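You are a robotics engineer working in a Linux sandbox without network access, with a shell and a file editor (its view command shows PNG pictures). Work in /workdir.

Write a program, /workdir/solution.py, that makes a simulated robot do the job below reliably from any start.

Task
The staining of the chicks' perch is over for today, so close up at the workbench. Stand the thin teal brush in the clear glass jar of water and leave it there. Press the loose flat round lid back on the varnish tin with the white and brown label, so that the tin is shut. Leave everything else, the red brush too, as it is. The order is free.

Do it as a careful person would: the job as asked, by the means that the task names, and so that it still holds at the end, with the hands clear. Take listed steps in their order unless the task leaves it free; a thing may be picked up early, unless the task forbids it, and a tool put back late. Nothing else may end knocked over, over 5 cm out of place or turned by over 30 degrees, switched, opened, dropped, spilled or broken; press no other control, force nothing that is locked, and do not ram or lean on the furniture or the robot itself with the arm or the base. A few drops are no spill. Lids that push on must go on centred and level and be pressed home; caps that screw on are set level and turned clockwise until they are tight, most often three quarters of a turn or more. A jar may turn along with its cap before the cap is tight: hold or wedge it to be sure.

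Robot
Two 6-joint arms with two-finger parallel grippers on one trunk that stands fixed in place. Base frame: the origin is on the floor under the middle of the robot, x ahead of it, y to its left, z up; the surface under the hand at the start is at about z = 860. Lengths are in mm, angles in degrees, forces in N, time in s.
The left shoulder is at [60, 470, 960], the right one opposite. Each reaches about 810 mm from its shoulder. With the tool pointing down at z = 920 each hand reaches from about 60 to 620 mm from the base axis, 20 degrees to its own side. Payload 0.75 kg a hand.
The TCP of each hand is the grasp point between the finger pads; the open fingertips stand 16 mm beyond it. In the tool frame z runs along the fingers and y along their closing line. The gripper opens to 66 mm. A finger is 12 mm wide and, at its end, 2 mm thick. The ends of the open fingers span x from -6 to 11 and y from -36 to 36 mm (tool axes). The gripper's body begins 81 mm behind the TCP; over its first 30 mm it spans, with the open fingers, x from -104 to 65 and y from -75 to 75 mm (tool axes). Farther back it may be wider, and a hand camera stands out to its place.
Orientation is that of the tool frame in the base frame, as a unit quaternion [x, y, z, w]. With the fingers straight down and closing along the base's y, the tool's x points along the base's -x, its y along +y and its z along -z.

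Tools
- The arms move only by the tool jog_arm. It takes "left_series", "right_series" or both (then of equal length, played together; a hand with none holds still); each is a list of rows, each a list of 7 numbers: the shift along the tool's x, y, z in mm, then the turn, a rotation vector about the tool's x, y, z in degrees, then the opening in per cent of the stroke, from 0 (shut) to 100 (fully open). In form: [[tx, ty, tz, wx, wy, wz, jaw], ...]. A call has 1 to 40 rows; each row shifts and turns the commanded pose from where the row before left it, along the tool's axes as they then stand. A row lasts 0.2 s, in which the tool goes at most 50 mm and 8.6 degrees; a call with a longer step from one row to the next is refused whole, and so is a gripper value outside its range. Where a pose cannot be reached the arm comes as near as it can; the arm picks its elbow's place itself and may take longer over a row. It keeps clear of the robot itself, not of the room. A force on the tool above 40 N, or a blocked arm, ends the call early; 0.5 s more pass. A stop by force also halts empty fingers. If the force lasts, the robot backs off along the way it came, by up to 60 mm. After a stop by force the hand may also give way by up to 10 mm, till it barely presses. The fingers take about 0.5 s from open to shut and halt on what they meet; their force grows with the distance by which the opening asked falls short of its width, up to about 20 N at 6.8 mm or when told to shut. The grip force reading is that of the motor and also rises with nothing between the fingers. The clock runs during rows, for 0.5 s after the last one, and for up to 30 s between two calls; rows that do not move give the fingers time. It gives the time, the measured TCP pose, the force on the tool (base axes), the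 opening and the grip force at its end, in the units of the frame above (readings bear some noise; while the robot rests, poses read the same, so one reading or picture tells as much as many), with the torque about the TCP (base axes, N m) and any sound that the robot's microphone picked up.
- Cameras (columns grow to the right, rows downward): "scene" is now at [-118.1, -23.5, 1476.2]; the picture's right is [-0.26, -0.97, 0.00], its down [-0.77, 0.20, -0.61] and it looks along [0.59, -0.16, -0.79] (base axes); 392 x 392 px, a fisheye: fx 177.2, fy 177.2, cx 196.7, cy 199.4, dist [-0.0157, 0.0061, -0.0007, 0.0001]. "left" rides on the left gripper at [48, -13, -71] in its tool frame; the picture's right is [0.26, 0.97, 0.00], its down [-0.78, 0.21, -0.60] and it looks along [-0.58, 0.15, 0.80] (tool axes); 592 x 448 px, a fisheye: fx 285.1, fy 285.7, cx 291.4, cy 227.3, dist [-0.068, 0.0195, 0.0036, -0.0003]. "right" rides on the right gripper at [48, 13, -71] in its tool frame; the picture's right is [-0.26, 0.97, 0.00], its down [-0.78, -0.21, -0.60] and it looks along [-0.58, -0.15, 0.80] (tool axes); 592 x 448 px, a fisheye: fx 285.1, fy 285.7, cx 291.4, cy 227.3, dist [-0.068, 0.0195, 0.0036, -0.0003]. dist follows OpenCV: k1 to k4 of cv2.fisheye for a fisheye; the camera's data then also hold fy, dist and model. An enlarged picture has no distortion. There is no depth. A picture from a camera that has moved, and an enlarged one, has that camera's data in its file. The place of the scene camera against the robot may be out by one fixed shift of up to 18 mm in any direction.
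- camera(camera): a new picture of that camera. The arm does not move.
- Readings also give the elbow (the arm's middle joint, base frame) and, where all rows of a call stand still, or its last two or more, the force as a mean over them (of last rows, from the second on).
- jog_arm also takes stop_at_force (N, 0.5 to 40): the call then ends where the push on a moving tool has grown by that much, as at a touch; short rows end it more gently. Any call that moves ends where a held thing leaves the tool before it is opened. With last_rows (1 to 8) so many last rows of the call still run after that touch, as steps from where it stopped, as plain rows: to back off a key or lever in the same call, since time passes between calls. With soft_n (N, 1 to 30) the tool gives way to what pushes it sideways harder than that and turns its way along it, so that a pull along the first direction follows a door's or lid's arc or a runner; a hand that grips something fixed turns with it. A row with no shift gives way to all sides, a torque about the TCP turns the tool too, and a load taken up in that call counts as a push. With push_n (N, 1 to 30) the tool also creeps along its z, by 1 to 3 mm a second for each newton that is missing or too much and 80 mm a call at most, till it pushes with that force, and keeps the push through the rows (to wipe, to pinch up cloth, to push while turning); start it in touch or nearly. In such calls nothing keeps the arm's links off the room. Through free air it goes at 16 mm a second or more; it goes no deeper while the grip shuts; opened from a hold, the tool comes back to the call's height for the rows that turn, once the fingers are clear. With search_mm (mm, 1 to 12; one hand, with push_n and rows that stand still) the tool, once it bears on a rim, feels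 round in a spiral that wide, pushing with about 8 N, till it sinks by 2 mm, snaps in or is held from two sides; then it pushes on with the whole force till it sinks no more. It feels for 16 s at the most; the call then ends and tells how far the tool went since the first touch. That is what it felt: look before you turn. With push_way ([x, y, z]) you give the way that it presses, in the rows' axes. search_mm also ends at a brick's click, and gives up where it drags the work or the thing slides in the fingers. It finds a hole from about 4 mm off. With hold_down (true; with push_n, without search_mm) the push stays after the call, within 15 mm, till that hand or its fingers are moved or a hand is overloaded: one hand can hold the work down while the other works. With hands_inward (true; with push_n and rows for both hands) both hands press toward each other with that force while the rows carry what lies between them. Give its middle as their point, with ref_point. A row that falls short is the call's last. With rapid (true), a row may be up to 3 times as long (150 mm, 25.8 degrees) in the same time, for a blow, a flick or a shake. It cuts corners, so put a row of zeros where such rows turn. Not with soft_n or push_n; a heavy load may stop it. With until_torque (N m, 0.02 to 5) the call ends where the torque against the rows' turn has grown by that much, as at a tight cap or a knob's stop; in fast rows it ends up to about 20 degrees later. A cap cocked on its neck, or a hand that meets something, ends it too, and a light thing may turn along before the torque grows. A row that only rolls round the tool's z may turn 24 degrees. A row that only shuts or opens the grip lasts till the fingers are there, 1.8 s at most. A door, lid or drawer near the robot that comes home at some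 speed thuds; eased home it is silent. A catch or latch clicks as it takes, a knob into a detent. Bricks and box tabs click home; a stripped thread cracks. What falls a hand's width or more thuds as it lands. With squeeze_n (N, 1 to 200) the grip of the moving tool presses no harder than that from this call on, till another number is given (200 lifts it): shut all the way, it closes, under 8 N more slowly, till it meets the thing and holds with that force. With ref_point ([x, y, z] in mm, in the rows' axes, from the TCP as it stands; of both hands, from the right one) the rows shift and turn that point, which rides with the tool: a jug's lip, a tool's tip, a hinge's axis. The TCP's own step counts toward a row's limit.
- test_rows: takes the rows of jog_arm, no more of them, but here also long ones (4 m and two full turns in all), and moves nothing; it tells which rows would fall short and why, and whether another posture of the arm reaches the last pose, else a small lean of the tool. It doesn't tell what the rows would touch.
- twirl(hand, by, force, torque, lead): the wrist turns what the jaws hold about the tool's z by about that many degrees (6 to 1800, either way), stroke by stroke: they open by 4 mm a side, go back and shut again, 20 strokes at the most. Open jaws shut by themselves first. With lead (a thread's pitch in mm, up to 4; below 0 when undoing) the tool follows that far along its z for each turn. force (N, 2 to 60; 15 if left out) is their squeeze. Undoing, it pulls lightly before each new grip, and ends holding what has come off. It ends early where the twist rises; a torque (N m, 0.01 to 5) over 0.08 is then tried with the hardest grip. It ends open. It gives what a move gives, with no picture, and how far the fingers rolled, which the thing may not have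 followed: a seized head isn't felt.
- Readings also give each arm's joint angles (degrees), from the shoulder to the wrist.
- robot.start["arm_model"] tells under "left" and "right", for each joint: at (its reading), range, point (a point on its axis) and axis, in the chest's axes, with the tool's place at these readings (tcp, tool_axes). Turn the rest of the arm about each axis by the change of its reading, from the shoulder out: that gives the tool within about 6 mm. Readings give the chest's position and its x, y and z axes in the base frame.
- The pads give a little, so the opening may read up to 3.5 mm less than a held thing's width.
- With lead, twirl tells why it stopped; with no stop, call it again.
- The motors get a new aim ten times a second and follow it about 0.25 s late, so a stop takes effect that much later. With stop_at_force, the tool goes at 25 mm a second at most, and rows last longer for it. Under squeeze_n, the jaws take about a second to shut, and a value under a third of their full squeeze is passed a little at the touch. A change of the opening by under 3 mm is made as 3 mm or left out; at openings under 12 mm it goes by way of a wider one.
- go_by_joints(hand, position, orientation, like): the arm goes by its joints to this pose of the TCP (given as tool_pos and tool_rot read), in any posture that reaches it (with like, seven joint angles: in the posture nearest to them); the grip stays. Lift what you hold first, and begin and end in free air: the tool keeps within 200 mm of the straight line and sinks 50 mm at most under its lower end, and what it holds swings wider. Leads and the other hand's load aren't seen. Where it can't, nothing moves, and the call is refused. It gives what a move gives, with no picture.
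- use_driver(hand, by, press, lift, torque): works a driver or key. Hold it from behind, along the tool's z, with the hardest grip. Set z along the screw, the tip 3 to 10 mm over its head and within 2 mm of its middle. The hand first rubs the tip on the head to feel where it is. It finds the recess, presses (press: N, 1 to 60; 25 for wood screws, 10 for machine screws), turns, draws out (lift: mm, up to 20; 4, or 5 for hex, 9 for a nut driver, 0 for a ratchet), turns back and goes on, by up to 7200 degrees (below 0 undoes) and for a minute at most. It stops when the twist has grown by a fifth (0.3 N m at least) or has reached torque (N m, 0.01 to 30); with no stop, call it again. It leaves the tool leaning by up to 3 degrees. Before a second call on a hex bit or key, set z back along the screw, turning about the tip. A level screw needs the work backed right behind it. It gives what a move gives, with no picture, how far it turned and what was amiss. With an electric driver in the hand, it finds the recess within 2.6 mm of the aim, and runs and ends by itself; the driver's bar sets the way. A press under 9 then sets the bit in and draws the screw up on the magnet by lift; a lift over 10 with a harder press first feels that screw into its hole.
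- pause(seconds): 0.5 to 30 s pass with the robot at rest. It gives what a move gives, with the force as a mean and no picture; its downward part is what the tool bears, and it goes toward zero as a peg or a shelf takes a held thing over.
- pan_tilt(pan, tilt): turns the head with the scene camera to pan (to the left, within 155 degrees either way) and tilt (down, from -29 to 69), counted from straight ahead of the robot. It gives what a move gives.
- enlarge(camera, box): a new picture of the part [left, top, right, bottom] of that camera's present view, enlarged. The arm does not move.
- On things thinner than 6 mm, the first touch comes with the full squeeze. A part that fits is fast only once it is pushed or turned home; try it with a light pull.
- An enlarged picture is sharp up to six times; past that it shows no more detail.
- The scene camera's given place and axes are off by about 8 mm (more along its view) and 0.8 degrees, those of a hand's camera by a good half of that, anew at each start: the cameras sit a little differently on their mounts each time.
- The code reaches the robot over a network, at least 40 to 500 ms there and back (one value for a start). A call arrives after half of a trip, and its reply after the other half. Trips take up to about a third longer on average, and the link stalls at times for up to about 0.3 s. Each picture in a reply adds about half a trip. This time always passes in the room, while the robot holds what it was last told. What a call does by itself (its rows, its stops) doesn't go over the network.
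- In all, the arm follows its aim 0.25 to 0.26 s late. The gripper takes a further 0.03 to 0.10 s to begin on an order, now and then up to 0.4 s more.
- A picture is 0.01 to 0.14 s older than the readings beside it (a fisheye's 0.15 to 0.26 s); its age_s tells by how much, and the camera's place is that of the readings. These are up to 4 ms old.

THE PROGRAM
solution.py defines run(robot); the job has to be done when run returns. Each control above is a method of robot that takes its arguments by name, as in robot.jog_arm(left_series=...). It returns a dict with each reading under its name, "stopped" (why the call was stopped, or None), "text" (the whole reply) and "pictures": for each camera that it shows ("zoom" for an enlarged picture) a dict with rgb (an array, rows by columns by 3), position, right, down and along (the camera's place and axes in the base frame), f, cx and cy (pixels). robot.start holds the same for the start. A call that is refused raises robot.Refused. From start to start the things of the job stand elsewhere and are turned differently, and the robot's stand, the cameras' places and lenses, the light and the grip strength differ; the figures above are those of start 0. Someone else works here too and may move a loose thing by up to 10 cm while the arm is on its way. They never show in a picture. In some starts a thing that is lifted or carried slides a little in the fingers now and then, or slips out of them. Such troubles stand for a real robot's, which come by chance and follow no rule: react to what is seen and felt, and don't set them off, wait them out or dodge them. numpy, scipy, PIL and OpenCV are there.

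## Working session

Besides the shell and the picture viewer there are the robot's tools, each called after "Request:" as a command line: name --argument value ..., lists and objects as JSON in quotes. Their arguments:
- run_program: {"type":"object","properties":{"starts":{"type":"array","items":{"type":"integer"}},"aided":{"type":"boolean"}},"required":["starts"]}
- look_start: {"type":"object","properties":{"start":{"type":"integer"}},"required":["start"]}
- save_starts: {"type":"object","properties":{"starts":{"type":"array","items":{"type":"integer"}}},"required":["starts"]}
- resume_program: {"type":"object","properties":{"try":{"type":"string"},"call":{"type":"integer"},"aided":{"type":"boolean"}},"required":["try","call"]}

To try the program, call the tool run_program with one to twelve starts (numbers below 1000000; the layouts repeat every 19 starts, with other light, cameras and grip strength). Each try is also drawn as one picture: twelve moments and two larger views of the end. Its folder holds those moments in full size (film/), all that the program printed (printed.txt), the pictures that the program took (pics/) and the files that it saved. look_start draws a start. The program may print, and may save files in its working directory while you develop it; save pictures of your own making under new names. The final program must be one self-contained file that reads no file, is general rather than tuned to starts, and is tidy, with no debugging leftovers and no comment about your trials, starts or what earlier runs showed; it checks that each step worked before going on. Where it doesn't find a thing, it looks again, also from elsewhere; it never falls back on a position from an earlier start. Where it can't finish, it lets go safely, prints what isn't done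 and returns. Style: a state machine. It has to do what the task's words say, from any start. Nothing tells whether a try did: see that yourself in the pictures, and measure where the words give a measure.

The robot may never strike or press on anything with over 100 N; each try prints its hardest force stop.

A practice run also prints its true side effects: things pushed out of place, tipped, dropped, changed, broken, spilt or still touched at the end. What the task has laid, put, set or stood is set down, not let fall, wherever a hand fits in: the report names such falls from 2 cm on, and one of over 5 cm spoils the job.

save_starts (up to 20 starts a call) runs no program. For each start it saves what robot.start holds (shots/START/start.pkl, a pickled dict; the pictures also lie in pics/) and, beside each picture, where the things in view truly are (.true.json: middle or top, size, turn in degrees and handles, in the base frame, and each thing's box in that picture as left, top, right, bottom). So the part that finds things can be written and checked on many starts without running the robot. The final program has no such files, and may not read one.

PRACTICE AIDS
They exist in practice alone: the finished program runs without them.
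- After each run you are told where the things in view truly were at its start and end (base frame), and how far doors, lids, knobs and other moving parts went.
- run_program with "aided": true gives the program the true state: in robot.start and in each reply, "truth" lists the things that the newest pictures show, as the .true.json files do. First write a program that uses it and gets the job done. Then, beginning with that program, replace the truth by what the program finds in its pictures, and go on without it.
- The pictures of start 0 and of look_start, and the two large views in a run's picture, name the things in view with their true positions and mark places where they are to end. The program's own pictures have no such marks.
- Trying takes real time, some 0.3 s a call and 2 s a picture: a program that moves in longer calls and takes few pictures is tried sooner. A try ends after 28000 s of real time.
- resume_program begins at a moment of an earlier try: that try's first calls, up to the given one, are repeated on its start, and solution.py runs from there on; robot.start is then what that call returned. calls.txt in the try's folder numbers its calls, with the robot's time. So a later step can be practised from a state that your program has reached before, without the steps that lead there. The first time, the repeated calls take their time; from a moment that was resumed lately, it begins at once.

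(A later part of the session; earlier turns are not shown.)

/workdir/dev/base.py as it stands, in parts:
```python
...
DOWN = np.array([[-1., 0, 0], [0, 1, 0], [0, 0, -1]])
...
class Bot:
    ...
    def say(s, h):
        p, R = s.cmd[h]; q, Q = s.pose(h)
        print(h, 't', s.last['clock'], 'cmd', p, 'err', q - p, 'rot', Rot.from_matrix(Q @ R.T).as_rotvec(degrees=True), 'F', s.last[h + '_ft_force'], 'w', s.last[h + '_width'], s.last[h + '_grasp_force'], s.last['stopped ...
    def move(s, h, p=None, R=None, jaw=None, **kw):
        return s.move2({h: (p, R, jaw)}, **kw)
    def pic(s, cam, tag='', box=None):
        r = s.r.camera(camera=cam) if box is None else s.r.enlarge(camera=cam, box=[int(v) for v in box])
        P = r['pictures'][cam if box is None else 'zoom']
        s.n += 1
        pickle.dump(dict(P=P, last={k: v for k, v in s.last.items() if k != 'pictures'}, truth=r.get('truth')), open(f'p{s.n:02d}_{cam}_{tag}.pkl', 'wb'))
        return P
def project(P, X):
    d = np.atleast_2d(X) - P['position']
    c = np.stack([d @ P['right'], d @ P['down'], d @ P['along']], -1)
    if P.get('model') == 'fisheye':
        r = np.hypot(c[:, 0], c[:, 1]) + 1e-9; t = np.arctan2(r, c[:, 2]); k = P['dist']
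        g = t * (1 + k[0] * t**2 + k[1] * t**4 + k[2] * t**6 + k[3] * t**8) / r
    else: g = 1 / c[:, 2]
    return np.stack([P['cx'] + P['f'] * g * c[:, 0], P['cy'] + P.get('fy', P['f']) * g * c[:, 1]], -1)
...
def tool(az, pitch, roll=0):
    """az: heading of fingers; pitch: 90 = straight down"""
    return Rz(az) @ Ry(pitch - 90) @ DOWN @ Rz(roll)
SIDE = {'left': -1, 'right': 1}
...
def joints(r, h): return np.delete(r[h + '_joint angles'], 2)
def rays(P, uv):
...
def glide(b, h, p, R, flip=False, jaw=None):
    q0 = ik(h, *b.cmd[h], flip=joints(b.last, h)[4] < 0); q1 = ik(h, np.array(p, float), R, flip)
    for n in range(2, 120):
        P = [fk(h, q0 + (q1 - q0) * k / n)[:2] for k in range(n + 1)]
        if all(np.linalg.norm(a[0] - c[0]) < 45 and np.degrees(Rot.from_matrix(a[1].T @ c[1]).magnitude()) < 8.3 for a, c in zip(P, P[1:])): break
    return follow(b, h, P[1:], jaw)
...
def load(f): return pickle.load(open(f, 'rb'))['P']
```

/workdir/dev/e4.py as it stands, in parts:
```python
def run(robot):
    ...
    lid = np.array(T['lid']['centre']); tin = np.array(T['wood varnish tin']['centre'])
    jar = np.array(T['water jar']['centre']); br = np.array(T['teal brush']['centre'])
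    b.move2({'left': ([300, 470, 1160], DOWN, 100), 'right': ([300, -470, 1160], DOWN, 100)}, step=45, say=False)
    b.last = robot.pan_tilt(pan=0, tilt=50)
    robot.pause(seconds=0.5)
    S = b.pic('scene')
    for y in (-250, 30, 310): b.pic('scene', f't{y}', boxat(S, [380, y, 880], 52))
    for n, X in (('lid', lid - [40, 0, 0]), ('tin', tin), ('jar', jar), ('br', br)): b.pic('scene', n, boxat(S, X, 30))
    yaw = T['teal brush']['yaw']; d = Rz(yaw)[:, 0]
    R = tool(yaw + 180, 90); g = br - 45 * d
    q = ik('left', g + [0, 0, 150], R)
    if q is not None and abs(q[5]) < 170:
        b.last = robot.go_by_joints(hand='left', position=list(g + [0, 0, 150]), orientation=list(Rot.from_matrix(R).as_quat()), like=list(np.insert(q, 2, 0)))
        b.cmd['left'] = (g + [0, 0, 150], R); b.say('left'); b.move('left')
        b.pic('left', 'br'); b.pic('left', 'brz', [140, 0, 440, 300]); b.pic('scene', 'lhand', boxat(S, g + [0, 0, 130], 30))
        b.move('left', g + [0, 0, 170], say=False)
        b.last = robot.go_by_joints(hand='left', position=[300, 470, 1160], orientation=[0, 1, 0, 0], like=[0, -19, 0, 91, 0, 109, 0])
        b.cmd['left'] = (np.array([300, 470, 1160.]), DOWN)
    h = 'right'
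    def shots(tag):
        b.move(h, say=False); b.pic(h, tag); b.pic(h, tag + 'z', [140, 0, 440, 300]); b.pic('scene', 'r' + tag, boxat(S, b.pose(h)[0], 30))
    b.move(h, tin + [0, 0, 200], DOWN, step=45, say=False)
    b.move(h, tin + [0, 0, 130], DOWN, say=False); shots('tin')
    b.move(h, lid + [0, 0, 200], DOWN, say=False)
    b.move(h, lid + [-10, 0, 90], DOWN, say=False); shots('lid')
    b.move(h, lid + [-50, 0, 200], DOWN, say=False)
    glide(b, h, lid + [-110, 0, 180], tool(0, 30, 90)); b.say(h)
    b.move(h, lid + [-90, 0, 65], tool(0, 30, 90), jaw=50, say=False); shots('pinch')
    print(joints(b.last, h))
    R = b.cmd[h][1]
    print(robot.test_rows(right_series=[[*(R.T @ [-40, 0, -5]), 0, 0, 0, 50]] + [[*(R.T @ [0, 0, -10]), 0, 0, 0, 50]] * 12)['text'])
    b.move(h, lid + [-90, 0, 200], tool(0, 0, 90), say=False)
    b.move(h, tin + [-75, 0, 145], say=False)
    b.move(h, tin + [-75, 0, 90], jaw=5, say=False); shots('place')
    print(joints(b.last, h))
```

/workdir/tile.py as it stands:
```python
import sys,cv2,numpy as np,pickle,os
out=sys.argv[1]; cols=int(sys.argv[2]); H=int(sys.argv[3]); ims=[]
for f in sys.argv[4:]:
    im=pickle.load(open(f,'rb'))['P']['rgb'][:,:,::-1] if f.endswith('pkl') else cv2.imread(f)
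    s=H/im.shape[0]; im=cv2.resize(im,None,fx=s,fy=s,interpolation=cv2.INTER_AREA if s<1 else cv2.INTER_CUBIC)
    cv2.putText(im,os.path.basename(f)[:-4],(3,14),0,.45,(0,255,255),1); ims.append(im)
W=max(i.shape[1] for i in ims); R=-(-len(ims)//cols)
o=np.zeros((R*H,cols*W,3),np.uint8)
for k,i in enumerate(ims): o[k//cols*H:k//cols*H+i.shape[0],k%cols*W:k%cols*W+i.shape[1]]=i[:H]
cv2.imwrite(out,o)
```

```bash
cd /workdir; python3 - <<'E'
s=open('dev/e4.py').read()
s=s.replace("""    yaw = T['teal""","""    b.move('left', jar + [0, 0, 240], DOWN, step=45, say=False); b.move('left', jar + [0, 0, 150], DOWN, still=2, say=False)
    b.pic('left', 'jar'); b.pic('left', 'jarz', [140, 0, 440, 300])
    b.move('left', jar + [0, 0, 240], DOWN, step=45, say=False)
    yaw = T['teal""")
s=s.replace("""        b.last = robot.go_by_joints(hand='left', position=[300, 470, 1160], orientation=[0, 1, 0, 0], like=[0, -19, 0, 91, 0, 109, 0])
        b.cmd['left'] = (np.array([300, 470, 1160.]), DOWN)
""","""    glide(b, 'left', [300, 470, 1160], DOWN)
""")
s=s.replace("b.say('left'); b.move('left')","b.move('left', say=False)").replace("; b.say(h)","").replace("    print(joints(b.last, h))\n","")
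s=s.replace("['text'])","['text'][:50])")
open('dev/e4.py','w').write(s)
E
cat dev/base.py dev/e4.py > solution.py
```

```text
(no output)
```

Request:
run_program --starts '[1,2,3,4,5,6,7,8,9,10,15,17]' --aided true

```text
start 1: the program ran to its end; ended at 42 s after 50 calls; force stops 0; side effects: none; picture: runs/012_start1/film.png
truly, at the start (base frame, mm): teal brush middle [270.0, 246.0, 865.0], turned -134.0 degrees; water jar middle [423.0, 247.0, 915.0], turned 178.0 degrees; wood varnish tin middle [409.0, 37.0, 918.0], turned 165.0 degrees; open stain tin middle [550.0, -340.0, 918.0], turned -90.0 degrees; lid middle [290.0, -40.0, 862.0], turned -90.0 degrees
truly, at the end (base frame, mm): teal brush middle [270.0, 246.0, 865.0], turned -134.0 degrees; water jar middle [423.0, 247.0, 915.0], turned 178.0 degrees; wood varnish tin middle [409.0, 37.0, 918.0], turned 165.0 degrees; lid middle [290.0, -40.0, 862.0], turned -90.0 degrees; right bench drawer middle [416.0, -90.0, 730.0], slid to 0.0 (shut 0.0, open 330.0); stain cup middle [560.0, 30.0, 896.0], turned -90.0 degrees; open stain tin middle [550.0, -340.0, 918.0], turned -90.0 degrees; short perch rail middle [535.0, 460.0, 879.0], turned -89.0 degrees; stirring stick middle [655.0, -155.0, 862.0], turned 0.0 degrees; middle bench drawer middle [416.0, 370.0, 730.0], slid to 0.0 (shut 0.0, open 330.0)
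truly, parts that move: middle bench drawer slides from 0 (shut) to 330 (open) mm: 0 at the start, 0 to 0 on the way, 0 at the end; right bench drawer slides from 0 (shut) to 330 (open) mm: 0 at the start, 0 to 0 on the way, 0 at the end
right hand would fall short: row 8, 9, 10, 11, 12,

start 2: the program ran to its end; ended at 48 s after 50 calls; force stops 1, the hardest at 40 N; side effects: none; picture: runs/012_start2/film.png
truly, at the start (base frame, mm): teal brush middle [256.0, 140.0, 865.0], turned 125.0 degrees; water jar middle [414.0, 111.0, 915.0], turned -163.0 degrees; wood varnish tin middle [457.0, -210.0, 918.0], turned -73.0 degrees; lid middle [290.0, -140.0, 862.0], turned -90.0 degrees; stain cup middle [560.0, -70.0, 896.0], turned -90.0 degrees
truly, at the end (base frame, mm): teal brush middle [256.0, 140.0, 865.0], turned 125.0 degrees; water jar middle [414.0, 111.0, 915.0], turned -163.0 degrees; wood varnish tin middle [457.0, -210.0, 918.0], turned -73.0 degrees; lid middle [290.0, -140.0, 862.0], turned -90.0 degrees; stain cup middle [560.0, -70.0, 896.0], turned -90.0 degrees; right bench drawer middle [416.0, -190.0, 730.0], slid to 0.0 (shut 0.0, open 330.0); open stain tin middle [550.0, -440.0, 918.0], turned -90.0 degrees; stirring stick middle [655.0, -255.0, 862.0], turned 0.0 degrees; short perch rail middle [535.0, 360.0, 879.0], turned -89.0 degrees; red brush middle [650.0, 130.0, 865.0], turned -86.0 degrees
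truly, parts that move: middle bench drawer slides from 0 (shut) to 330 (open) mm: 0 at the start, 0 to 0 on the way, 0 at the end; right bench drawer slides from 0 (shut) to 330 (open) mm: 0 at the start, 0 to 0 on the way, 0 at the end
right hand would fall short: row 8, 9, 10, 11, 12,

start 3: the program ran to its end; ended at 42 s after 50 calls; force stops 0; side effects: none; picture: runs/012_start3/film.png
truly, at the start (base frame, mm): teal brush middle [276.0, 167.0, 865.0], turned 94.0 degrees; water jar middle [414.0, 99.0, 915.0], turned -38.0 degrees; wood varnish tin middle [424.0, -155.0, 918.0], turned 174.0 degrees; lid middle [290.0, -90.0, 862.0], turned -90.0 degrees; stain cup middle [560.0, -20.0, 896.0], turned -90.0 degrees; open stain tin middle [550.0, -390.0, 918.0], turned -90.0 degrees; right bench drawer middle [416.0, -140.0, 730.0], slid to 0.0 (shut 0.0, open 330.0)
truly, at the end (base frame, mm): teal brush middle [276.0, 167.0, 865.0], turned 94.0 degrees; water jar middle [414.0, 99.0, 915.0], turned -38.0 degrees; wood varnish tin middle [424.0, -155.0, 918.0], turned 174.0 degrees; lid middle [290.0, -90.0, 862.0], turned -90.0 degrees; stain cup middle [560.0, -20.0, 896.0], turned -90.0 degrees; right bench drawer middle [416.0, -140.0, 730.0], slid to 0.0 (shut 0.0, open 330.0); open stain tin middle [550.0, -390.0, 918.0], turned -90.0 degrees; stirring stick middle [655.0, -205.0, 862.0], turned 0.0 degrees; short perch rail middle [535.0, 410.0, 879.0], turned -89.0 degrees
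truly, parts that move: right bench drawer slides from 0 (shut) to 330 (open) mm: 0 at the start, 0 to 0 on the way, 0 at the end; middle bench drawer slides from 0 (shut) to 330 (open) mm: 0 at the start, 0 to 0 on the way, 0 at the end
right hand would fall short: row 8, 9, 10, 11, 12,

start 4: the program ran to its end; ended at 42 s after 50 calls; force stops 0; side effects: none; picture: runs/012_start4/film.png
truly, at the start (base frame, mm): teal brush middle [338.0, 216.0, 865.0], turned -169.0 degrees; water jar middle [408.0, 15.0, 915.0], turned 55.0 degrees; wood varnish tin middle [431.0, -200.0, 918.0], turned 11.0 degrees; lid middle [290.0, -140.0, 862.0], turned -90.0 degrees; stain cup middle [560.0, -70.0, 896.0], turned -90.0 degrees; open stain tin middle [550.0, -440.0, 918.0], turned -90.0 degrees; right bench drawer middle [416.0, -190.0, 730.0], slid to 0.0 (shut 0.0, open 330.0)
truly, at the end (base frame, mm): teal brush middle [338.0, 216.0, 865.0], turned -169.0 degrees; water jar middle [408.0, 15.0, 915.0], turned 55.0 degrees; wood varnish tin middle [431.0, -200.0, 918.0], turned 11.0 degrees; lid middle [290.0, -140.0, 862.0], turned -90.0 degrees; stain cup middle [560.0, -70.0, 896.0], turned -90.0 degrees; right bench drawer middle [416.0, -190.0, 730.0], slid to 0.0 (shut 0.0, open 330.0); open stain tin middle [550.0, -440.0, 918.0], turned -90.0 degrees; stirring stick middle [655.0, -255.0, 862.0], turned 0.0 degrees; short perch rail middle [535.0, 360.0, 879.0], turned -89.0 degrees
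truly, parts that move: right bench drawer slides from 0 (shut) to 330 (open) mm: 0 at the start, 0 to 0 on the way, 0 at the end; middle bench drawer slides from 0 (shut) to 330 (open) mm: 0 at the start, 0 to 0 on the way, 0 at the end
right hand would fall short: row 8, 9, 10, 11, 12,

start 5: the program ran to its end; ended at 58 s after 50 calls; force stops 0; side effects: none; picture: runs/012_start5/film.png
truly, at the start (base frame, mm): teal brush middle [265.0, 128.0, 865.0], turned -112.0 degrees; water jar middle [410.0, 153.0, 915.0], turned 66.0 degrees; wood varnish tin middle [492.0, -177.0, 918.0], turned -78.0 degrees; lid middle [290.0, -90.0, 862.0], turned -90.0 degrees; short perch rail middle [535.0, 410.0, 879.0], turned -89.0 degrees; open stain tin middle [550.0, -390.0, 918.0], turned -90.0 degrees; stain cup middle [560.0, -20.0, 896.0], turned -90.0 degrees
truly, at the end (base frame, mm): teal brush middle [265.0, 128.0, 865.0], turned -112.0 degrees; water jar middle [410.0, 153.0, 915.0], turned 66.0 degrees; wood varnish tin middle [492.0, -177.0, 918.0], turned -78.0 degrees; lid middle [290.0, -90.0, 862.0], turned -90.0 degrees; open stain tin middle [550.0, -390.0, 918.0], turned -90.0 degrees; stain cup middle [560.0, -20.0, 896.0], turned -90.0 degrees; right bench drawer middle [416.0, -140.0, 730.0], slid to 0.0 (shut 0.0, open 330.0); stirring stick middle [655.0, -205.0, 862.0], turned 0.0 degrees; short perch rail middle [535.0, 410.0, 879.0], turned -89.0 degrees
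truly, parts that move: middle bench drawer slides from 0 (shut) to 330 (open) mm: 0 at the start, 0 to 0 on the way, 0 at the end; right bench drawer slides from 0 (shut) to 330 (open) mm: 0 at the start, 0 to 0 on the way, 0 at the end
right hand would fall short: row 8, 9, 10, 11, 12,

start 6: the program ran to its end; ended at 45 s after 50 calls; force stops 0; side effects: none; picture: runs/012_start6/film.png
truly, at the start (base frame, mm): teal brush middle [441.0, 191.0, 865.0], turned 93.0 degrees; water jar middle [371.0, 32.0, 915.0], turned -86.0 degrees; wood varnish tin middle [427.0, -181.0, 918.0], turned -106.0 degrees; lid middle [290.0, -90.0, 862.0], turned -90.0 degrees; short perch rail middle [535.0, 410.0, 879.0], turned -89.0 degrees; stain cup middle [560.0, -20.0, 896.0], turned -90.0 degrees
truly, at the end (base frame, mm): teal brush middle [441.0, 191.0, 865.0], turned 93.0 degrees; water jar middle [371.0, 32.0, 915.0], turned -86.0 degrees; wood varnish tin middle [427.0, -181.0, 918.0], turned -106.0 degrees; lid middle [290.0, -90.0, 862.0], turned -90.0 degrees; right bench drawer middle [416.0, -140.0, 730.0], slid to 0.0 (shut 0.0, open 330.0); stain cup middle [560.0, -20.0, 896.0], turned -90.0 degrees; open stain tin middle [550.0, -390.0, 918.0], turned -90.0 degrees; stirring stick middle [655.0, -205.0, 862.0], turned 0.0 degrees; short perch rail middle [535.0, 410.0, 879.0], turned -89.0 degrees
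truly, parts that move: middle bench drawer slides from 0 (shut) to 330 (open) mm: 0 at the start, 0 to 0 on the way, 0 at the end; right bench drawer slides from 0 (shut) to 330 (open) mm: 0 at the start, 0 to 0 on the way, 0 at the end
right hand would fall short: row 8, 9, 10, 11, 12,

start 7: the program ran to its end; ended at 42 s after 50 calls; force stops 0; side effects: none; picture: runs/012_start7/film.png
truly, at the start (base frame, mm): teal brush middle [286.0, 151.0, 865.0], turned -88.0 degrees; water jar middle [459.0, 30.0, 915.0], turned -149.0 degrees; wood varnish tin middle [478.0, -246.0, 918.0], turned -49.0 degrees; lid middle [340.0, -140.0, 862.0], turned -90.0 degrees; short perch rail middle [585.0, 360.0, 879.0], turned -89.0 degrees
truly, at the end (base frame, mm): teal brush middle [286.0, 151.0, 865.0], turned -88.0 degrees; water jar middle [459.0, 30.0, 915.0], turned -149.0 degrees; wood varnish tin middle [478.0, -246.0, 918.0], turned -49.0 degrees; lid middle [340.0, -140.0, 862.0], turned -90.0 degrees; open stain tin middle [600.0, -440.0, 918.0], turned -90.0 degrees; right bench drawer middle [466.0, -190.0, 730.0], slid to 0.0 (shut 0.0, open 330.0); stain cup middle [610.0, -70.0, 896.0], turned -90.0 degrees; stirring stick middle [705.0, -255.0, 862.0], turned 0.0 degrees; short perch rail middle [585.0, 360.0, 879.0], turned -89.0 degrees
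truly, parts that move: middle bench drawer slides from 0 (shut) to 330 (open) mm: 0 at the start, 0 to 0 on the way, 0 at the end; right bench drawer slides from 0 (shut) to 330 (open) mm: 0 at the start, 0 to 0 on the way, 0 at the end
right hand would fall short: row 8, 9, 10, 11, 12,

start 8: the program ran to its end; ended at 46 s after 50 calls; force stops 0; side effects: none; picture: runs/012_start8/film.png
truly, at the start (base frame, mm): teal brush middle [344.0, 323.0, 865.0], turned -15.0 degrees; water jar middle [399.0, 130.0, 915.0], turned -8.0 degrees; wood varnish tin middle [443.0, -14.0, 918.0], turned -177.0 degrees; open stain tin middle [550.0, -340.0, 918.0], turned -90.0 degrees; lid middle [290.0, -40.0, 862.0], turned -90.0 degrees; stain cup middle [560.0, 30.0, 896.0], turned -90.0 degrees
truly, at the end (base frame, mm): teal brush middle [344.0, 323.0, 865.0], turned -15.0 degrees; water jar middle [399.0, 130.0, 915.0], turned -8.0 degrees; wood varnish tin middle [443.0, -14.0, 918.0], turned -177.0 degrees; lid middle [290.0, -40.0, 862.0], turned -90.0 degrees; stain cup middle [560.0, 30.0, 896.0], turned -90.0 degrees; right bench drawer middle [416.0, -90.0, 730.0], slid to 0.0 (shut 0.0, open 330.0); open stain tin middle [550.0, -340.0, 918.0], turned -90.0 degrees; short perch rail middle [535.0, 460.0, 879.0], turned -89.0 degrees; stirring stick middle [655.0, -155.0, 862.0], turned 0.0 degrees
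truly, parts that move: middle bench drawer slides from 0 (shut) to 330 (open) mm: 0 at the start, 0 to 0 on the way, 0 at the end; right bench drawer slides from 0 (shut) to 330 (open) mm: 0 at the start, 0 to 0 on the way, 0 at the end
right hand would fall short: row 8, 9, 10, 11, 12,

start 9: the program ran to its end; ended at 48 s after 50 calls; force stops 0; side effects: none; picture: runs/012_start9/film.png
truly, at the start (base frame, mm): teal brush middle [386.0, 232.0, 865.0], turned 117.0 degrees; water jar middle [500.0, 150.0, 915.0], turned -90.0 degrees; wood varnish tin middle [465.0, -148.0, 918.0], turned -165.0 degrees; lid middle [340.0, -40.0, 862.0], turned -90.0 degrees; stain cup middle [610.0, 30.0, 896.0], turned -90.0 degrees
truly, at the end (base frame, mm): teal brush middle [386.0, 232.0, 865.0], turned 117.0 degrees; water jar middle [500.0, 150.0, 915.0], turned -90.0 degrees; wood varnish tin middle [465.0, -148.0, 918.0], turned -165.0 degrees; lid middle [340.0, -40.0, 862.0], turned -90.0 degrees; open stain tin middle [600.0, -340.0, 918.0], turned -90.0 degrees; right bench drawer middle [466.0, -90.0, 730.0], slid to 0.0 (shut 0.0, open 330.0); stain cup middle [610.0, 30.0, 896.0], turned -90.0 degrees; stirring stick middle [705.0, -155.0, 862.0], turned 0.0 degrees; short perch rail middle [585.0, 460.0, 879.0], turned -89.0 degrees
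truly, parts that move: middle bench drawer slides from 0 (shut) to 330 (open) mm: 0 at the start, 0 to 0 on the way, 0 at the end; right bench drawer slides from 0 (shut) to 330 (open) mm: 0 at the start, 0 to 0 on the way, 0 at the end
right hand would fall short: row 8, 9, 10, 11, 12,

start 10: the program ran to its end; ended at 54 s after 50 calls; force stops 0; side effects: none; picture: runs/012_start10/film.png
truly, at the start (base frame, mm): teal brush middle [323.0, 195.0, 865.0], turned 1.0 degrees; water jar middle [419.0, -13.0, 915.0], turned 96.0 degrees; wood varnish tin middle [468.0, -249.0, 918.0], turned -170.0 degrees; lid middle [290.0, -190.0, 862.0], turned -90.0 degrees; stain cup middle [560.0, -120.0, 896.0], turned -90.0 degrees; short perch rail middle [535.0, 310.0, 879.0], turned -89.0 degrees; right bench drawer middle [416.0, -240.0, 730.0], slid to 0.0 (shut 0.0, open 330.0)
truly, at the end (base frame, mm): teal brush middle [323.0, 195.0, 865.0], turned 1.0 degrees; water jar middle [419.0, -13.0, 915.0], turned 96.0 degrees; wood varnish tin middle [468.0, -249.0, 918.0], turned -170.0 degrees; lid middle [290.0, -190.0, 862.0], turned -90.0 degrees; stain cup middle [560.0, -120.0, 896.0], turned -90.0 degrees; right bench drawer middle [416.0, -240.0, 730.0], slid to 0.0 (shut 0.0, open 330.0); stirring stick middle [655.0, -305.0, 862.0], turned 0.0 degrees; open stain tin middle [550.0, -490.0, 918.0], turned -90.0 degrees; short perch rail middle [535.0, 310.0, 879.0], turned -89.0 degrees; red brush middle [650.0, 80.0, 865.0], turned -86.0 degrees
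truly, parts that move: right bench drawer slides from 0 (shut) to 330 (open) mm: 0 at the start, 0 to 0 on the way, 0 at the end; middle bench drawer slides from 0 (shut) to 330 (open) mm: 0 at the start, 0 to 0 on the way, 0 at the end
right hand would fall short: row 8, 9, 10, 11, 12,

start 15: the program crashed; ended at 11 s after 16 calls; force stops 0; side effects: none; picture: runs/012_start15/film.png
truly, at the start (base frame, mm): teal brush middle [366.0, 21.0, 865.0], turned 167.0 degrees; water jar middle [456.0, 123.0, 915.0], turned 6.0 degrees; wood varnish tin middle [460.0, -138.0, 918.0], turned 176.0 degrees; lid middle [340.0, -140.0, 862.0], turned -90.0 degrees; short perch rail middle [585.0, 360.0, 879.0], turned -89.0 degrees; stain cup middle [610.0, -70.0, 896.0], turned -90.0 degrees
truly, at the end (base frame, mm): teal brush middle [366.0, 21.0, 865.0], turned 167.0 degrees; water jar middle [456.0, 123.0, 915.0], turned 6.0 degrees; wood varnish tin middle [460.0, -138.0, 918.0], turned 176.0 degrees; short perch rail middle [585.0, 360.0, 879.0], turned -89.0 degrees; open stain tin middle [600.0, -440.0, 918.0], turned -90.0 degrees; red brush middle [700.0, 130.0, 865.0], turned -86.0 degrees; stain cup middle [610.0, -70.0, 896.0], turned -90.0 degrees; middle bench drawer middle [466.0, 270.0, 730.0], slid to 0.0 (shut 0.0, open 330.0); lid middle [340.0, -140.0, 862.0], turned -90.0 degrees; wide paint brush middle [765.0, 120.0, 868.0], turned -87.0 degrees; sanding block middle [735.0, 370.0, 875.0], turned -96.0 degrees
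truly, parts that move: middle bench drawer slides from 0 (shut) to 330 (open) mm: 0 at the start, 0 to 0 on the way, 0 at the end
Traceback (most recent call last):
  File "solution.py", line 148, in run
    glide(b, 'left', [300, 470, 1160], DOWN)
    ~~~~~^^^^^^^^^^^^^^^^^^^^^^^^^^^^^^^^^^^
  File "solution.py", line 115, in glide
    P = [fk(h, q0 + (q1 - q0) * k / n)[:2] for k in range(n + 1)]
                     ~~~^~~~
TypeError: unsupported operand type(s) for -: 'float' and 'NoneType'

start 17: the program crashed; ended at 12 s after 16 calls; force stops 0; side effects: none; picture: runs/012_start17/film.png
truly, at the start (base frame, mm): teal brush middle [255.0, -19.0, 865.0], turned 79.0 degrees; water jar middle [410.0, 114.0, 915.0], turned -167.0 degrees; wood varnish tin middle [517.0, -257.0, 918.0], turned -22.0 degrees; lid middle [290.0, -190.0, 862.0], turned -90.0 degrees; stain cup middle [560.0, -120.0, 896.0], turned -90.0 degrees; short perch rail middle [535.0, 310.0, 879.0], turned -89.0 degrees; right bench drawer middle [416.0, -240.0, 730.0], slid to 0.0 (shut 0.0, open 330.0)
truly, at the end (base frame, mm): teal brush middle [255.0, -19.0, 865.0], turned 79.0 degrees; water jar middle [410.0, 114.0, 915.0], turned -167.0 degrees; wood varnish tin middle [517.0, -257.0, 918.0], turned -22.0 degrees; short perch rail middle [535.0, 310.0, 879.0], turned -89.0 degrees; open stain tin middle [550.0, -490.0, 918.0], turned -90.0 degrees; red brush middle [650.0, 80.0, 865.0], turned -86.0 degrees; lid middle [290.0, -190.0, 862.0], turned -90.0 degrees; stain cup middle [560.0, -120.0, 896.0], turned -90.0 degrees; middle bench drawer middle [416.0, 220.0, 730.0], slid to 0.0 (shut 0.0, open 330.0); sanding block middle [685.0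, 320.0, 875.0], turned -96.0 degrees; wide paint brush middle [715.0, 70.0, 868.0], turned -87.0 degrees
truly, parts that move: right bench drawer slides from 0 (shut) to 330 (open) mm: 0 at the start, 0 to 0 on the way, 0 at the end; middle bench drawer slides from 0 (shut) to 330 (open) mm: 0 at the start, 0 to 0 on the way, 0 at the end
Traceback (most recent call last):
  File "solution.py", line 148, in run
    glide(b, 'left', [300, 470, 1160], DOWN)
    ~~~~~^^^^^^^^^^^^^^^^^^^^^^^^^^^^^^^^^^^
  File "solution.py", line 115, in glide
    P = [fk(h, q0 + (q1 - q0) * k / n)[:2] for k in range(n + 1)]
                     ~~~^~~~
TypeError: unsupported operand type(s) for -: 'float' and 'NoneType'
```

```bash
cd /workdir
cat > t1.py <<'E'
import sys; sys.path.insert(0,'dev')
from base import *
import glob
ims=[]
for f,pts in (('p02',[(110,370),(470,285)]),('p04',[(190,350),(380,305)])):
    P=load(glob.glob('runs/005_start0/'+f+'*')[0])
    for u,v in pts:
        o=cv2.resize((255*(P['rgb'][v-50:v+70,u-60:u+60]/255.)**.6).astype(np.uint8),None,fx=4,fy=4,interpolation=cv2.INTER_CUBIC)
        print(f,u-60,v-50)
        ims.append(o)
cv2.imwrite('v/a.png',np.hstack(ims)[:,:,::-1])
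E
python3 t1.py; cat runs/012_start2/calls.txt | head -50 | tr '\n' ';'; python3 -c "
import pickle,glob
for f in sorted(glob.glob('runs/012_start2/*.pkl'))[::3]:
    d=pickle.load(open(f,'rb'))['last']; print(f,d['left_tool_pos'],d['right_tool_pos'],d['stopped'])"
```

```text
p02 50 320
p02 410 235
p04 130 300
p04 320 255
1 2.6 s jog_arm;2 3.8 s pan_tilt;3 4.9 s pause;4 5.0 s camera;5 5.2 s enlarge;6 5.4 s enlarge;7 5.6 s enlarge;8 5.8 s enlarge;9 6.1 s enlarge;10 6.3 s enlarge;11 6.5 s enlarge;12 9.3 s jog_arm;13 11.0 s jog_arm;14 11.1 s camera;15 11.3 s enlarge;16 12.5 s jog_arm;17 14.4 s go_by_joints;18 15.2 s jog_arm;19 15.4 s camera;20 15.6 s enlarge;21 15.8 s enlarge;22 16.9 s jog_arm;23 19.8 s jog_arm;24 21.8 s jog_arm;25 23.1 s jog_arm;26 23.9 s jog_arm;27 24.1 s camera;28 24.3 s enlarge;29 24.5 s enlarge;30 26.6 s jog_arm;31 28.1 s jog_arm;32 28.9 s jog_arm;33 29.0 s camera;34 29.2 s enlarge;35 29.5 s enlarge;36 31.0 s jog_arm;37 38.3 s jog_arm;38 39.7 s jog_arm;39 40.5 s jog_arm;40 40.7 s camera;41 41.1 s enlarge;42 41.3 s enlarge;43 41.5 s test_rows;44 43.2 s jog_arm;45 45.3 s jog_arm;46 46.5 s jog_arm;47 47.4 s jog_arm;48 47.5 s camera;49 47.7 s enlarge;50 48.0 s enlarge;runs/012_start2/p01_scene_.pkl [300.5, 473.8, 1158.7] [303.6, -467.9, 1156.5] None
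runs/012_start2/p04_scene_t310.pkl [300.5, 473.8, 1158.7] [303.6, -467.9, 1156.5] None
runs/012_start2/p07_scene_jar.pkl [300.5, 473.8, 1158.7] [303.6, -467.9, 1156.5] None
runs/012_start2/p10_left_jarz.pkl [413.7, 148.2, 1059.7] [302.8, -468.1, 1156.0] None
runs/012_start2/p13_scene_lhand.pkl [283.8, 102.4, 997.2] [302.7, -468.1, 1156.0] None
runs/012_start2/p16_scene_rtin.pkl [307.5, 471.6, 1155.9] [461.0, -205.8, 1032.5] None
runs/012_start2/p19_scene_rlid.pkl [306.4, 471.8, 1155.5] [283.5, -133.6, 954.5] None
runs/012_start2/p22_scene_rpinch.pkl [305.7, 472.0, 1155.7] [202.8, -136.0, 928.6] None
runs/012_start2/p25_scene_rplace.pkl [305.3, 472.0, 1156.0] [384.5, -207.5, 1008.3] None
```

View /workdir/v/a.png

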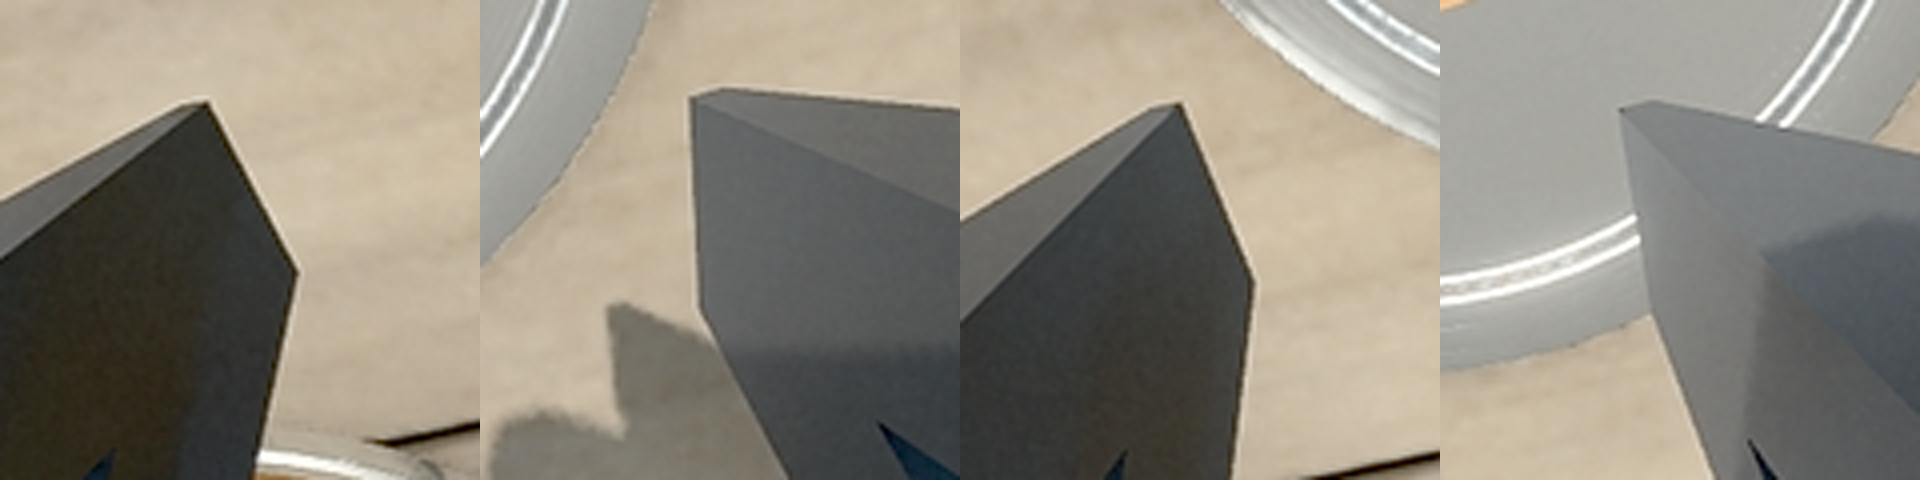

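```bash
cd /workdir; cat >> dev/base.py <<'E'
def intool(d, h):
    """picture with its camera data in the tool frame"""
    P = dict(d['P']); L = d['last']; R = Rot.from_quat(L[h + '_tool_rot']).as_matrix()
    P['position'] = R.T @ (P['position'] - L[h + '_tool_pos'])
    for k in ('right', 'down', 'along'): P[k] = R.T @ P[k]
    return P
E
cat > t1.py <<'E'
import sys; sys.path.insert(0,'dev')
from base import *
import glob
from scipy.optimize import least_squares
np.set_printoptions(precision=4)
for h in SIDE:
    A=[]
    for s in range(20):
        d=pickle.load(open(f'shots/{s}/start.pkl','rb')); P=intool(dict(P=d['pictures'][h],last=d),h)
        A.append(np.r_[P['position'],P['right'],P['down'],P['along'],P['f'],P['cx'],P['cy']])
    print(np.mean(A,0),np.std(A,0))
np.set_printoptions(precision=2)
Pa=intool(pickle.load(open(glob.glob('runs/005_start0/p02*')[0],'rb')),'right');Pb=intool(pickle.load(open(glob.glob('runs/005_start0/p04*')[0],'rb')),'right')
obs=[(Pa,(50,320),-1,33,[(207,101),(187,104),(299,272),(0,200),(252,480)]),(Pa,(410,235),1,33,[(210,97),(244,88),(220,307),(480,107),(305,480)]),
(Pb,(130,300),-1,16.5,[(221,102),(197,106),(295,283),(0,220),(272,480)]),(Pb,(320,255),1,16.5,[(180,109),(213,99),(212,315),(480,155),(273,480)])]
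pts=[]
for k in range(3):
    def res(x): return np.concatenate([project(P,[x[0],s*(w+x[1])+x[3],x[2]])[0]-(np.array(o)+np.array(p[k])/4-.5) for P,o,s,w,p in obs])
    r=least_squares(res,[0,0,16,0]); print(r.x,r.fun); pts.append(r.x)
for k,j in((3,1),(4,2)):
    x0=pts[j]
    def res(x):
        out=[]
        for P,o,s,w,p in obs:
            a=np.array([x0[0],s*(w+x0[1])+x0[3],x0[2]]); n=np.cross(a-P['position'],[x[0],s*x[1],-1]); n/=np.linalg.norm(n)
            out.append(600*n@rays(P,np.array(o)+np.array(p[k])/4-.5)[0])
        return out
    r=least_squares(res,[0,0]); print(r.x,r.fun)
E
python3 t1.py
```

```text
[ 48.0071 -12.6926 -70.6584   0.2558   0.9667  -0.0001  -0.7756   0.2052  -0.5969  -0.577    0.1528   0.8023 285.1    291.4    227.3   ] [0.4919 0.4735 0.1527 0.001  0.0003 0.0012 0.0007 0.0011 0.001  0.001  0.001  0.0007 0.     0.     0.    ]
[ 48.133   12.8087 -71.1772  -0.2564   0.9666   0.0003  -0.7753  -0.2054  -0.5973  -0.5773  -0.1534   0.802  285.1    291.4    227.3   ] [0.7276 0.6811 0.1688 0.0009 0.0003 0.0012 0.0007 0.0011 0.001  0.0009 0.0012 0.0008 0.     0.     0.    ]
[ 8.89 -0.09 13.95  0.18] [-0.48  0.84 -0.84 -1.05  0.76  0.45  0.59 -0.12]
[ 8.74  1.29 14.44  0.28] [-0.59  0.96 -1.   -1.24  0.9   0.49  0.72 -0.07]
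[-0.98 -0.21 13.74  0.07] [-0.7   1.11 -0.86 -0.28  1.    0.42  0.58 -1.15]
[0.26 0.32] [ 0.36  1.71  1.06 -0.28]
[-0.3   0.07] [-0.66  0.54  1.3   0.18]
```

```bash
cd /workdir; mkdir -p src; cat > src/a_head.py <<'E'
"""Close up at the workbench: stand the teal brush in the water jar and shut the varnish tin.

The brush is taken by its handle, turned bristles down and lowered into the jar.
The lid is wider than the grip, so it is slid over the bench's edge, pinched there,
laid on the tin, slid to the middle of the rim and pressed until it snaps.
Lengths are in mm and angles in degrees, in the robot's base frame.
"""
import cv2
import numpy as np
from scipy.optimize import least_squares
from scipy.spatial.transform import Rotation

BENCH = 860.0
UP = np.array([0.0, 0.0, 1.0])
AHEAD = np.array([1.0, 0.0, 0.0])

LID_RADIUS, LID_HEIGHT = 49.5, 3.5
DAB_RADIUS, DAB_HEIGHT = 16.2, 2.0          # the varnish dab in the middle of the lid
TIN_RADIUS, TIN_HEIGHT = 53.0, 117.0
JAR_RADIUS, JAR_HEIGHT, JAR_FLOOR, WATER_HEIGHT = 41.0, 110.0, 8.0, 66.0
BRUSH_LENGTH, HANDLE_LENGTH, BRUSH_RADIUS = 199.0, 130.0, 5.0
FINGERTIP = 16.0                            # from the TCP to the ends of the fingers


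# ---------------------------------------------------------------- geometry

def turn(axis, degrees):
    """Rotation matrix about the x, y or z axis."""
    c, s = np.cos(np.radians(degrees)), np.sin(np.radians(degrees))
    return np.array({'x': [[1, 0, 0], [0, c, -s], [0, s, c]],
                     'y': [[c, 0, s], [0, 1, 0], [-s, 0, c]],
                     'z': [[c, -s, 0], [s, c, 0], [0, 0, 1]]}[axis], float)


def turn_by(vector):
    return Rotation.from_rotvec(vector, degrees=True).as_matrix()


def turn_vector(matrix):
    return Rotation.from_matrix(matrix).as_rotvec(degrees=True)


def unit(v):
    return v / (np.linalg.norm(v, axis=-1, keepdims=True) + 1e-12)


def flat(v):
    return np.asarray(v, float) * [1, 1, 0]


def at_height(point, z):
    return np.array([point[0], point[1], z], float)


def heading(v):
    return float(np.degrees(np.arctan2(v[1], v[0])))


def spokes(degrees):
    """Level unit vectors with these headings."""
    a = np.radians(degrees)
    return np.stack([np.cos(a), np.sin(a), np.zeros_like(a)], -1)


def wrap(degrees):
    return (degrees + 180.0) % 360.0 - 180.0


E
cat > src/b_view.py <<'E'
# ---------------------------------------------------------------- pictures

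class View:
    """A picture with the place, axes and lens of its camera."""

    def __init__(self, picture):
        self.rgb = cv2.GaussianBlur(np.asarray(picture['rgb'], np.float32), (0, 0), 0.7)
        self.position = np.array(picture['position'], float)
        self.axes = np.column_stack([picture[k] for k in ('right', 'down', 'along')]).astype(float)
        self.focal = np.array([picture['f'], picture.get('fy', picture['f'])], float)
        self.middle = np.array([picture['cx'], picture['cy']], float)
        self.fisheye = picture['dist'] if picture.get('model') == 'fisheye' else None
        self.size = np.array(self.rgb.shape[1::-1])

    def project(self, points):
        local = (np.asarray(points, float) - self.position) @ self.axes
        if self.fisheye is None:
            gain = 1.0 / np.maximum(local[..., 2], 1e-3)
        else:
            radius = np.hypot(local[..., 0], local[..., 1]) + 1e-9
            angle = np.arctan2(radius, local[..., 2])
            gain = angle * np.polyval([*self.fisheye[::-1], 1.0], angle ** 2) / radius
        return self.middle + self.focal * local[..., :2] * gain[..., None]

    def on_plane(self, pixels, z):
        """Where pixels of an enlarged picture lie on the level plane at height z."""
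        xy = (np.asarray(pixels, float) - self.middle) / self.focal
        rays = np.concatenate([xy, np.ones_like(xy[..., :1])], -1) @ self.axes.T
        return self.position + rays * ((z - self.position[2]) / rays[..., 2:])

    def shows(self, pixels):
        return np.all((pixels >= 1) & (pixels <= self.size - 2), -1)

    def read(self, image, points):
        """Values of an image of this view at a 2-D array of points; NaN outside it."""
        return lookup(image, self.project(points))

    def shade(self):
        return np.log(self.rgb.mean(-1) + 12.0)

    def warmth(self):
        """High on varnish, middling on wood, about zero on metal, paper and glass."""
        return np.log((self.rgb[..., 0] + 12.0) / (self.rgb[..., 2] + 12.0))


def lookup(image, pixels):
    pixels = np.clip(pixels, -10, 10000).astype(np.float32)
    return cv2.remap(np.asarray(image, np.float32), pixels[..., 0], pixels[..., 1], cv2.INTER_LINEAR,
                     borderMode=cv2.BORDER_CONSTANT, borderValue=(np.nan,) * 4)


def fit_outline(view, image, outline, guess, spread, reaches, contrast):
    """Move a model until its outline lies on the edges where the image falls off.

    outline(x) gives points and, for each, the way toward lower image values. spread is
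    the doubt about each entry of the guess and reaches are the search widths in pixels,
    one for each round. Returns x and, for each point, whether an edge bears it out.
    """
    guess = np.asarray(guess, float)
    x = guess
    for reach in reaches:
        points, outward = outline(x)
        pixels = view.project(points)
        normals = outward(view, points)
        steps = np.arange(-np.ceil(reach) - 2, np.ceil(reach) + 2.01, 0.5)
        profile = lookup(image, pixels[:, None] + steps[None, :, None] * normals[:, None])
        fall = np.nan_to_num(profile[:, :-6] - profile[:, 6:])
        steps = steps[3:-3]
        best = 1 + np.argmax((fall * (1 - 0.4 * (steps / steps[-1]) ** 2))[:, 1:-1], 1)
        before, peak, after = (fall[np.arange(len(fall)), best + k] for k in (-1, 0, 1))
        fine = np.clip((after - before) / (2 * np.maximum(2 * peak - before - after, 1e-6)), -1, 1)
        edges = pixels + (steps[best] + 0.5 * fine)[:, None] * normals
        seen = peak > contrast

        def misses(y):
            return np.sum((view.project(outline(y)[0]) - edges) * normals, 1)

        x = least_squares(lambda y: np.r_[misses(y)[seen], (y - guess) / spread], x,
                          loss='cauchy', f_scale=max(0.5, reach / 6)).x
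    return x, seen & (np.abs(misses(x)) < 1.2)


E
cat > t2.py <<'E'
import sys; sys.path.insert(0,'dev')
from base import *
import glob
ims=[]
for s in ['007_start0']+[f'012_start{k}' for k in range(1,11)]:
    row=[]
    for pat in ('scene_lid','scene_tin','scene_jar','scene_br','right_lidz','right_pinchz'):
        P=load(glob.glob(f'runs/{s}/p*_{pat}.pkl')[0]); row.append(cv2.resize(P['rgb'],(180,180),interpolation=cv2.INTER_AREA))
    ims.append(np.vstack(row))
cv2.imwrite('v/a.png',np.hstack(ims)[:,:,::-1])
E
python3 t2.py
```

```text
(no output)
```

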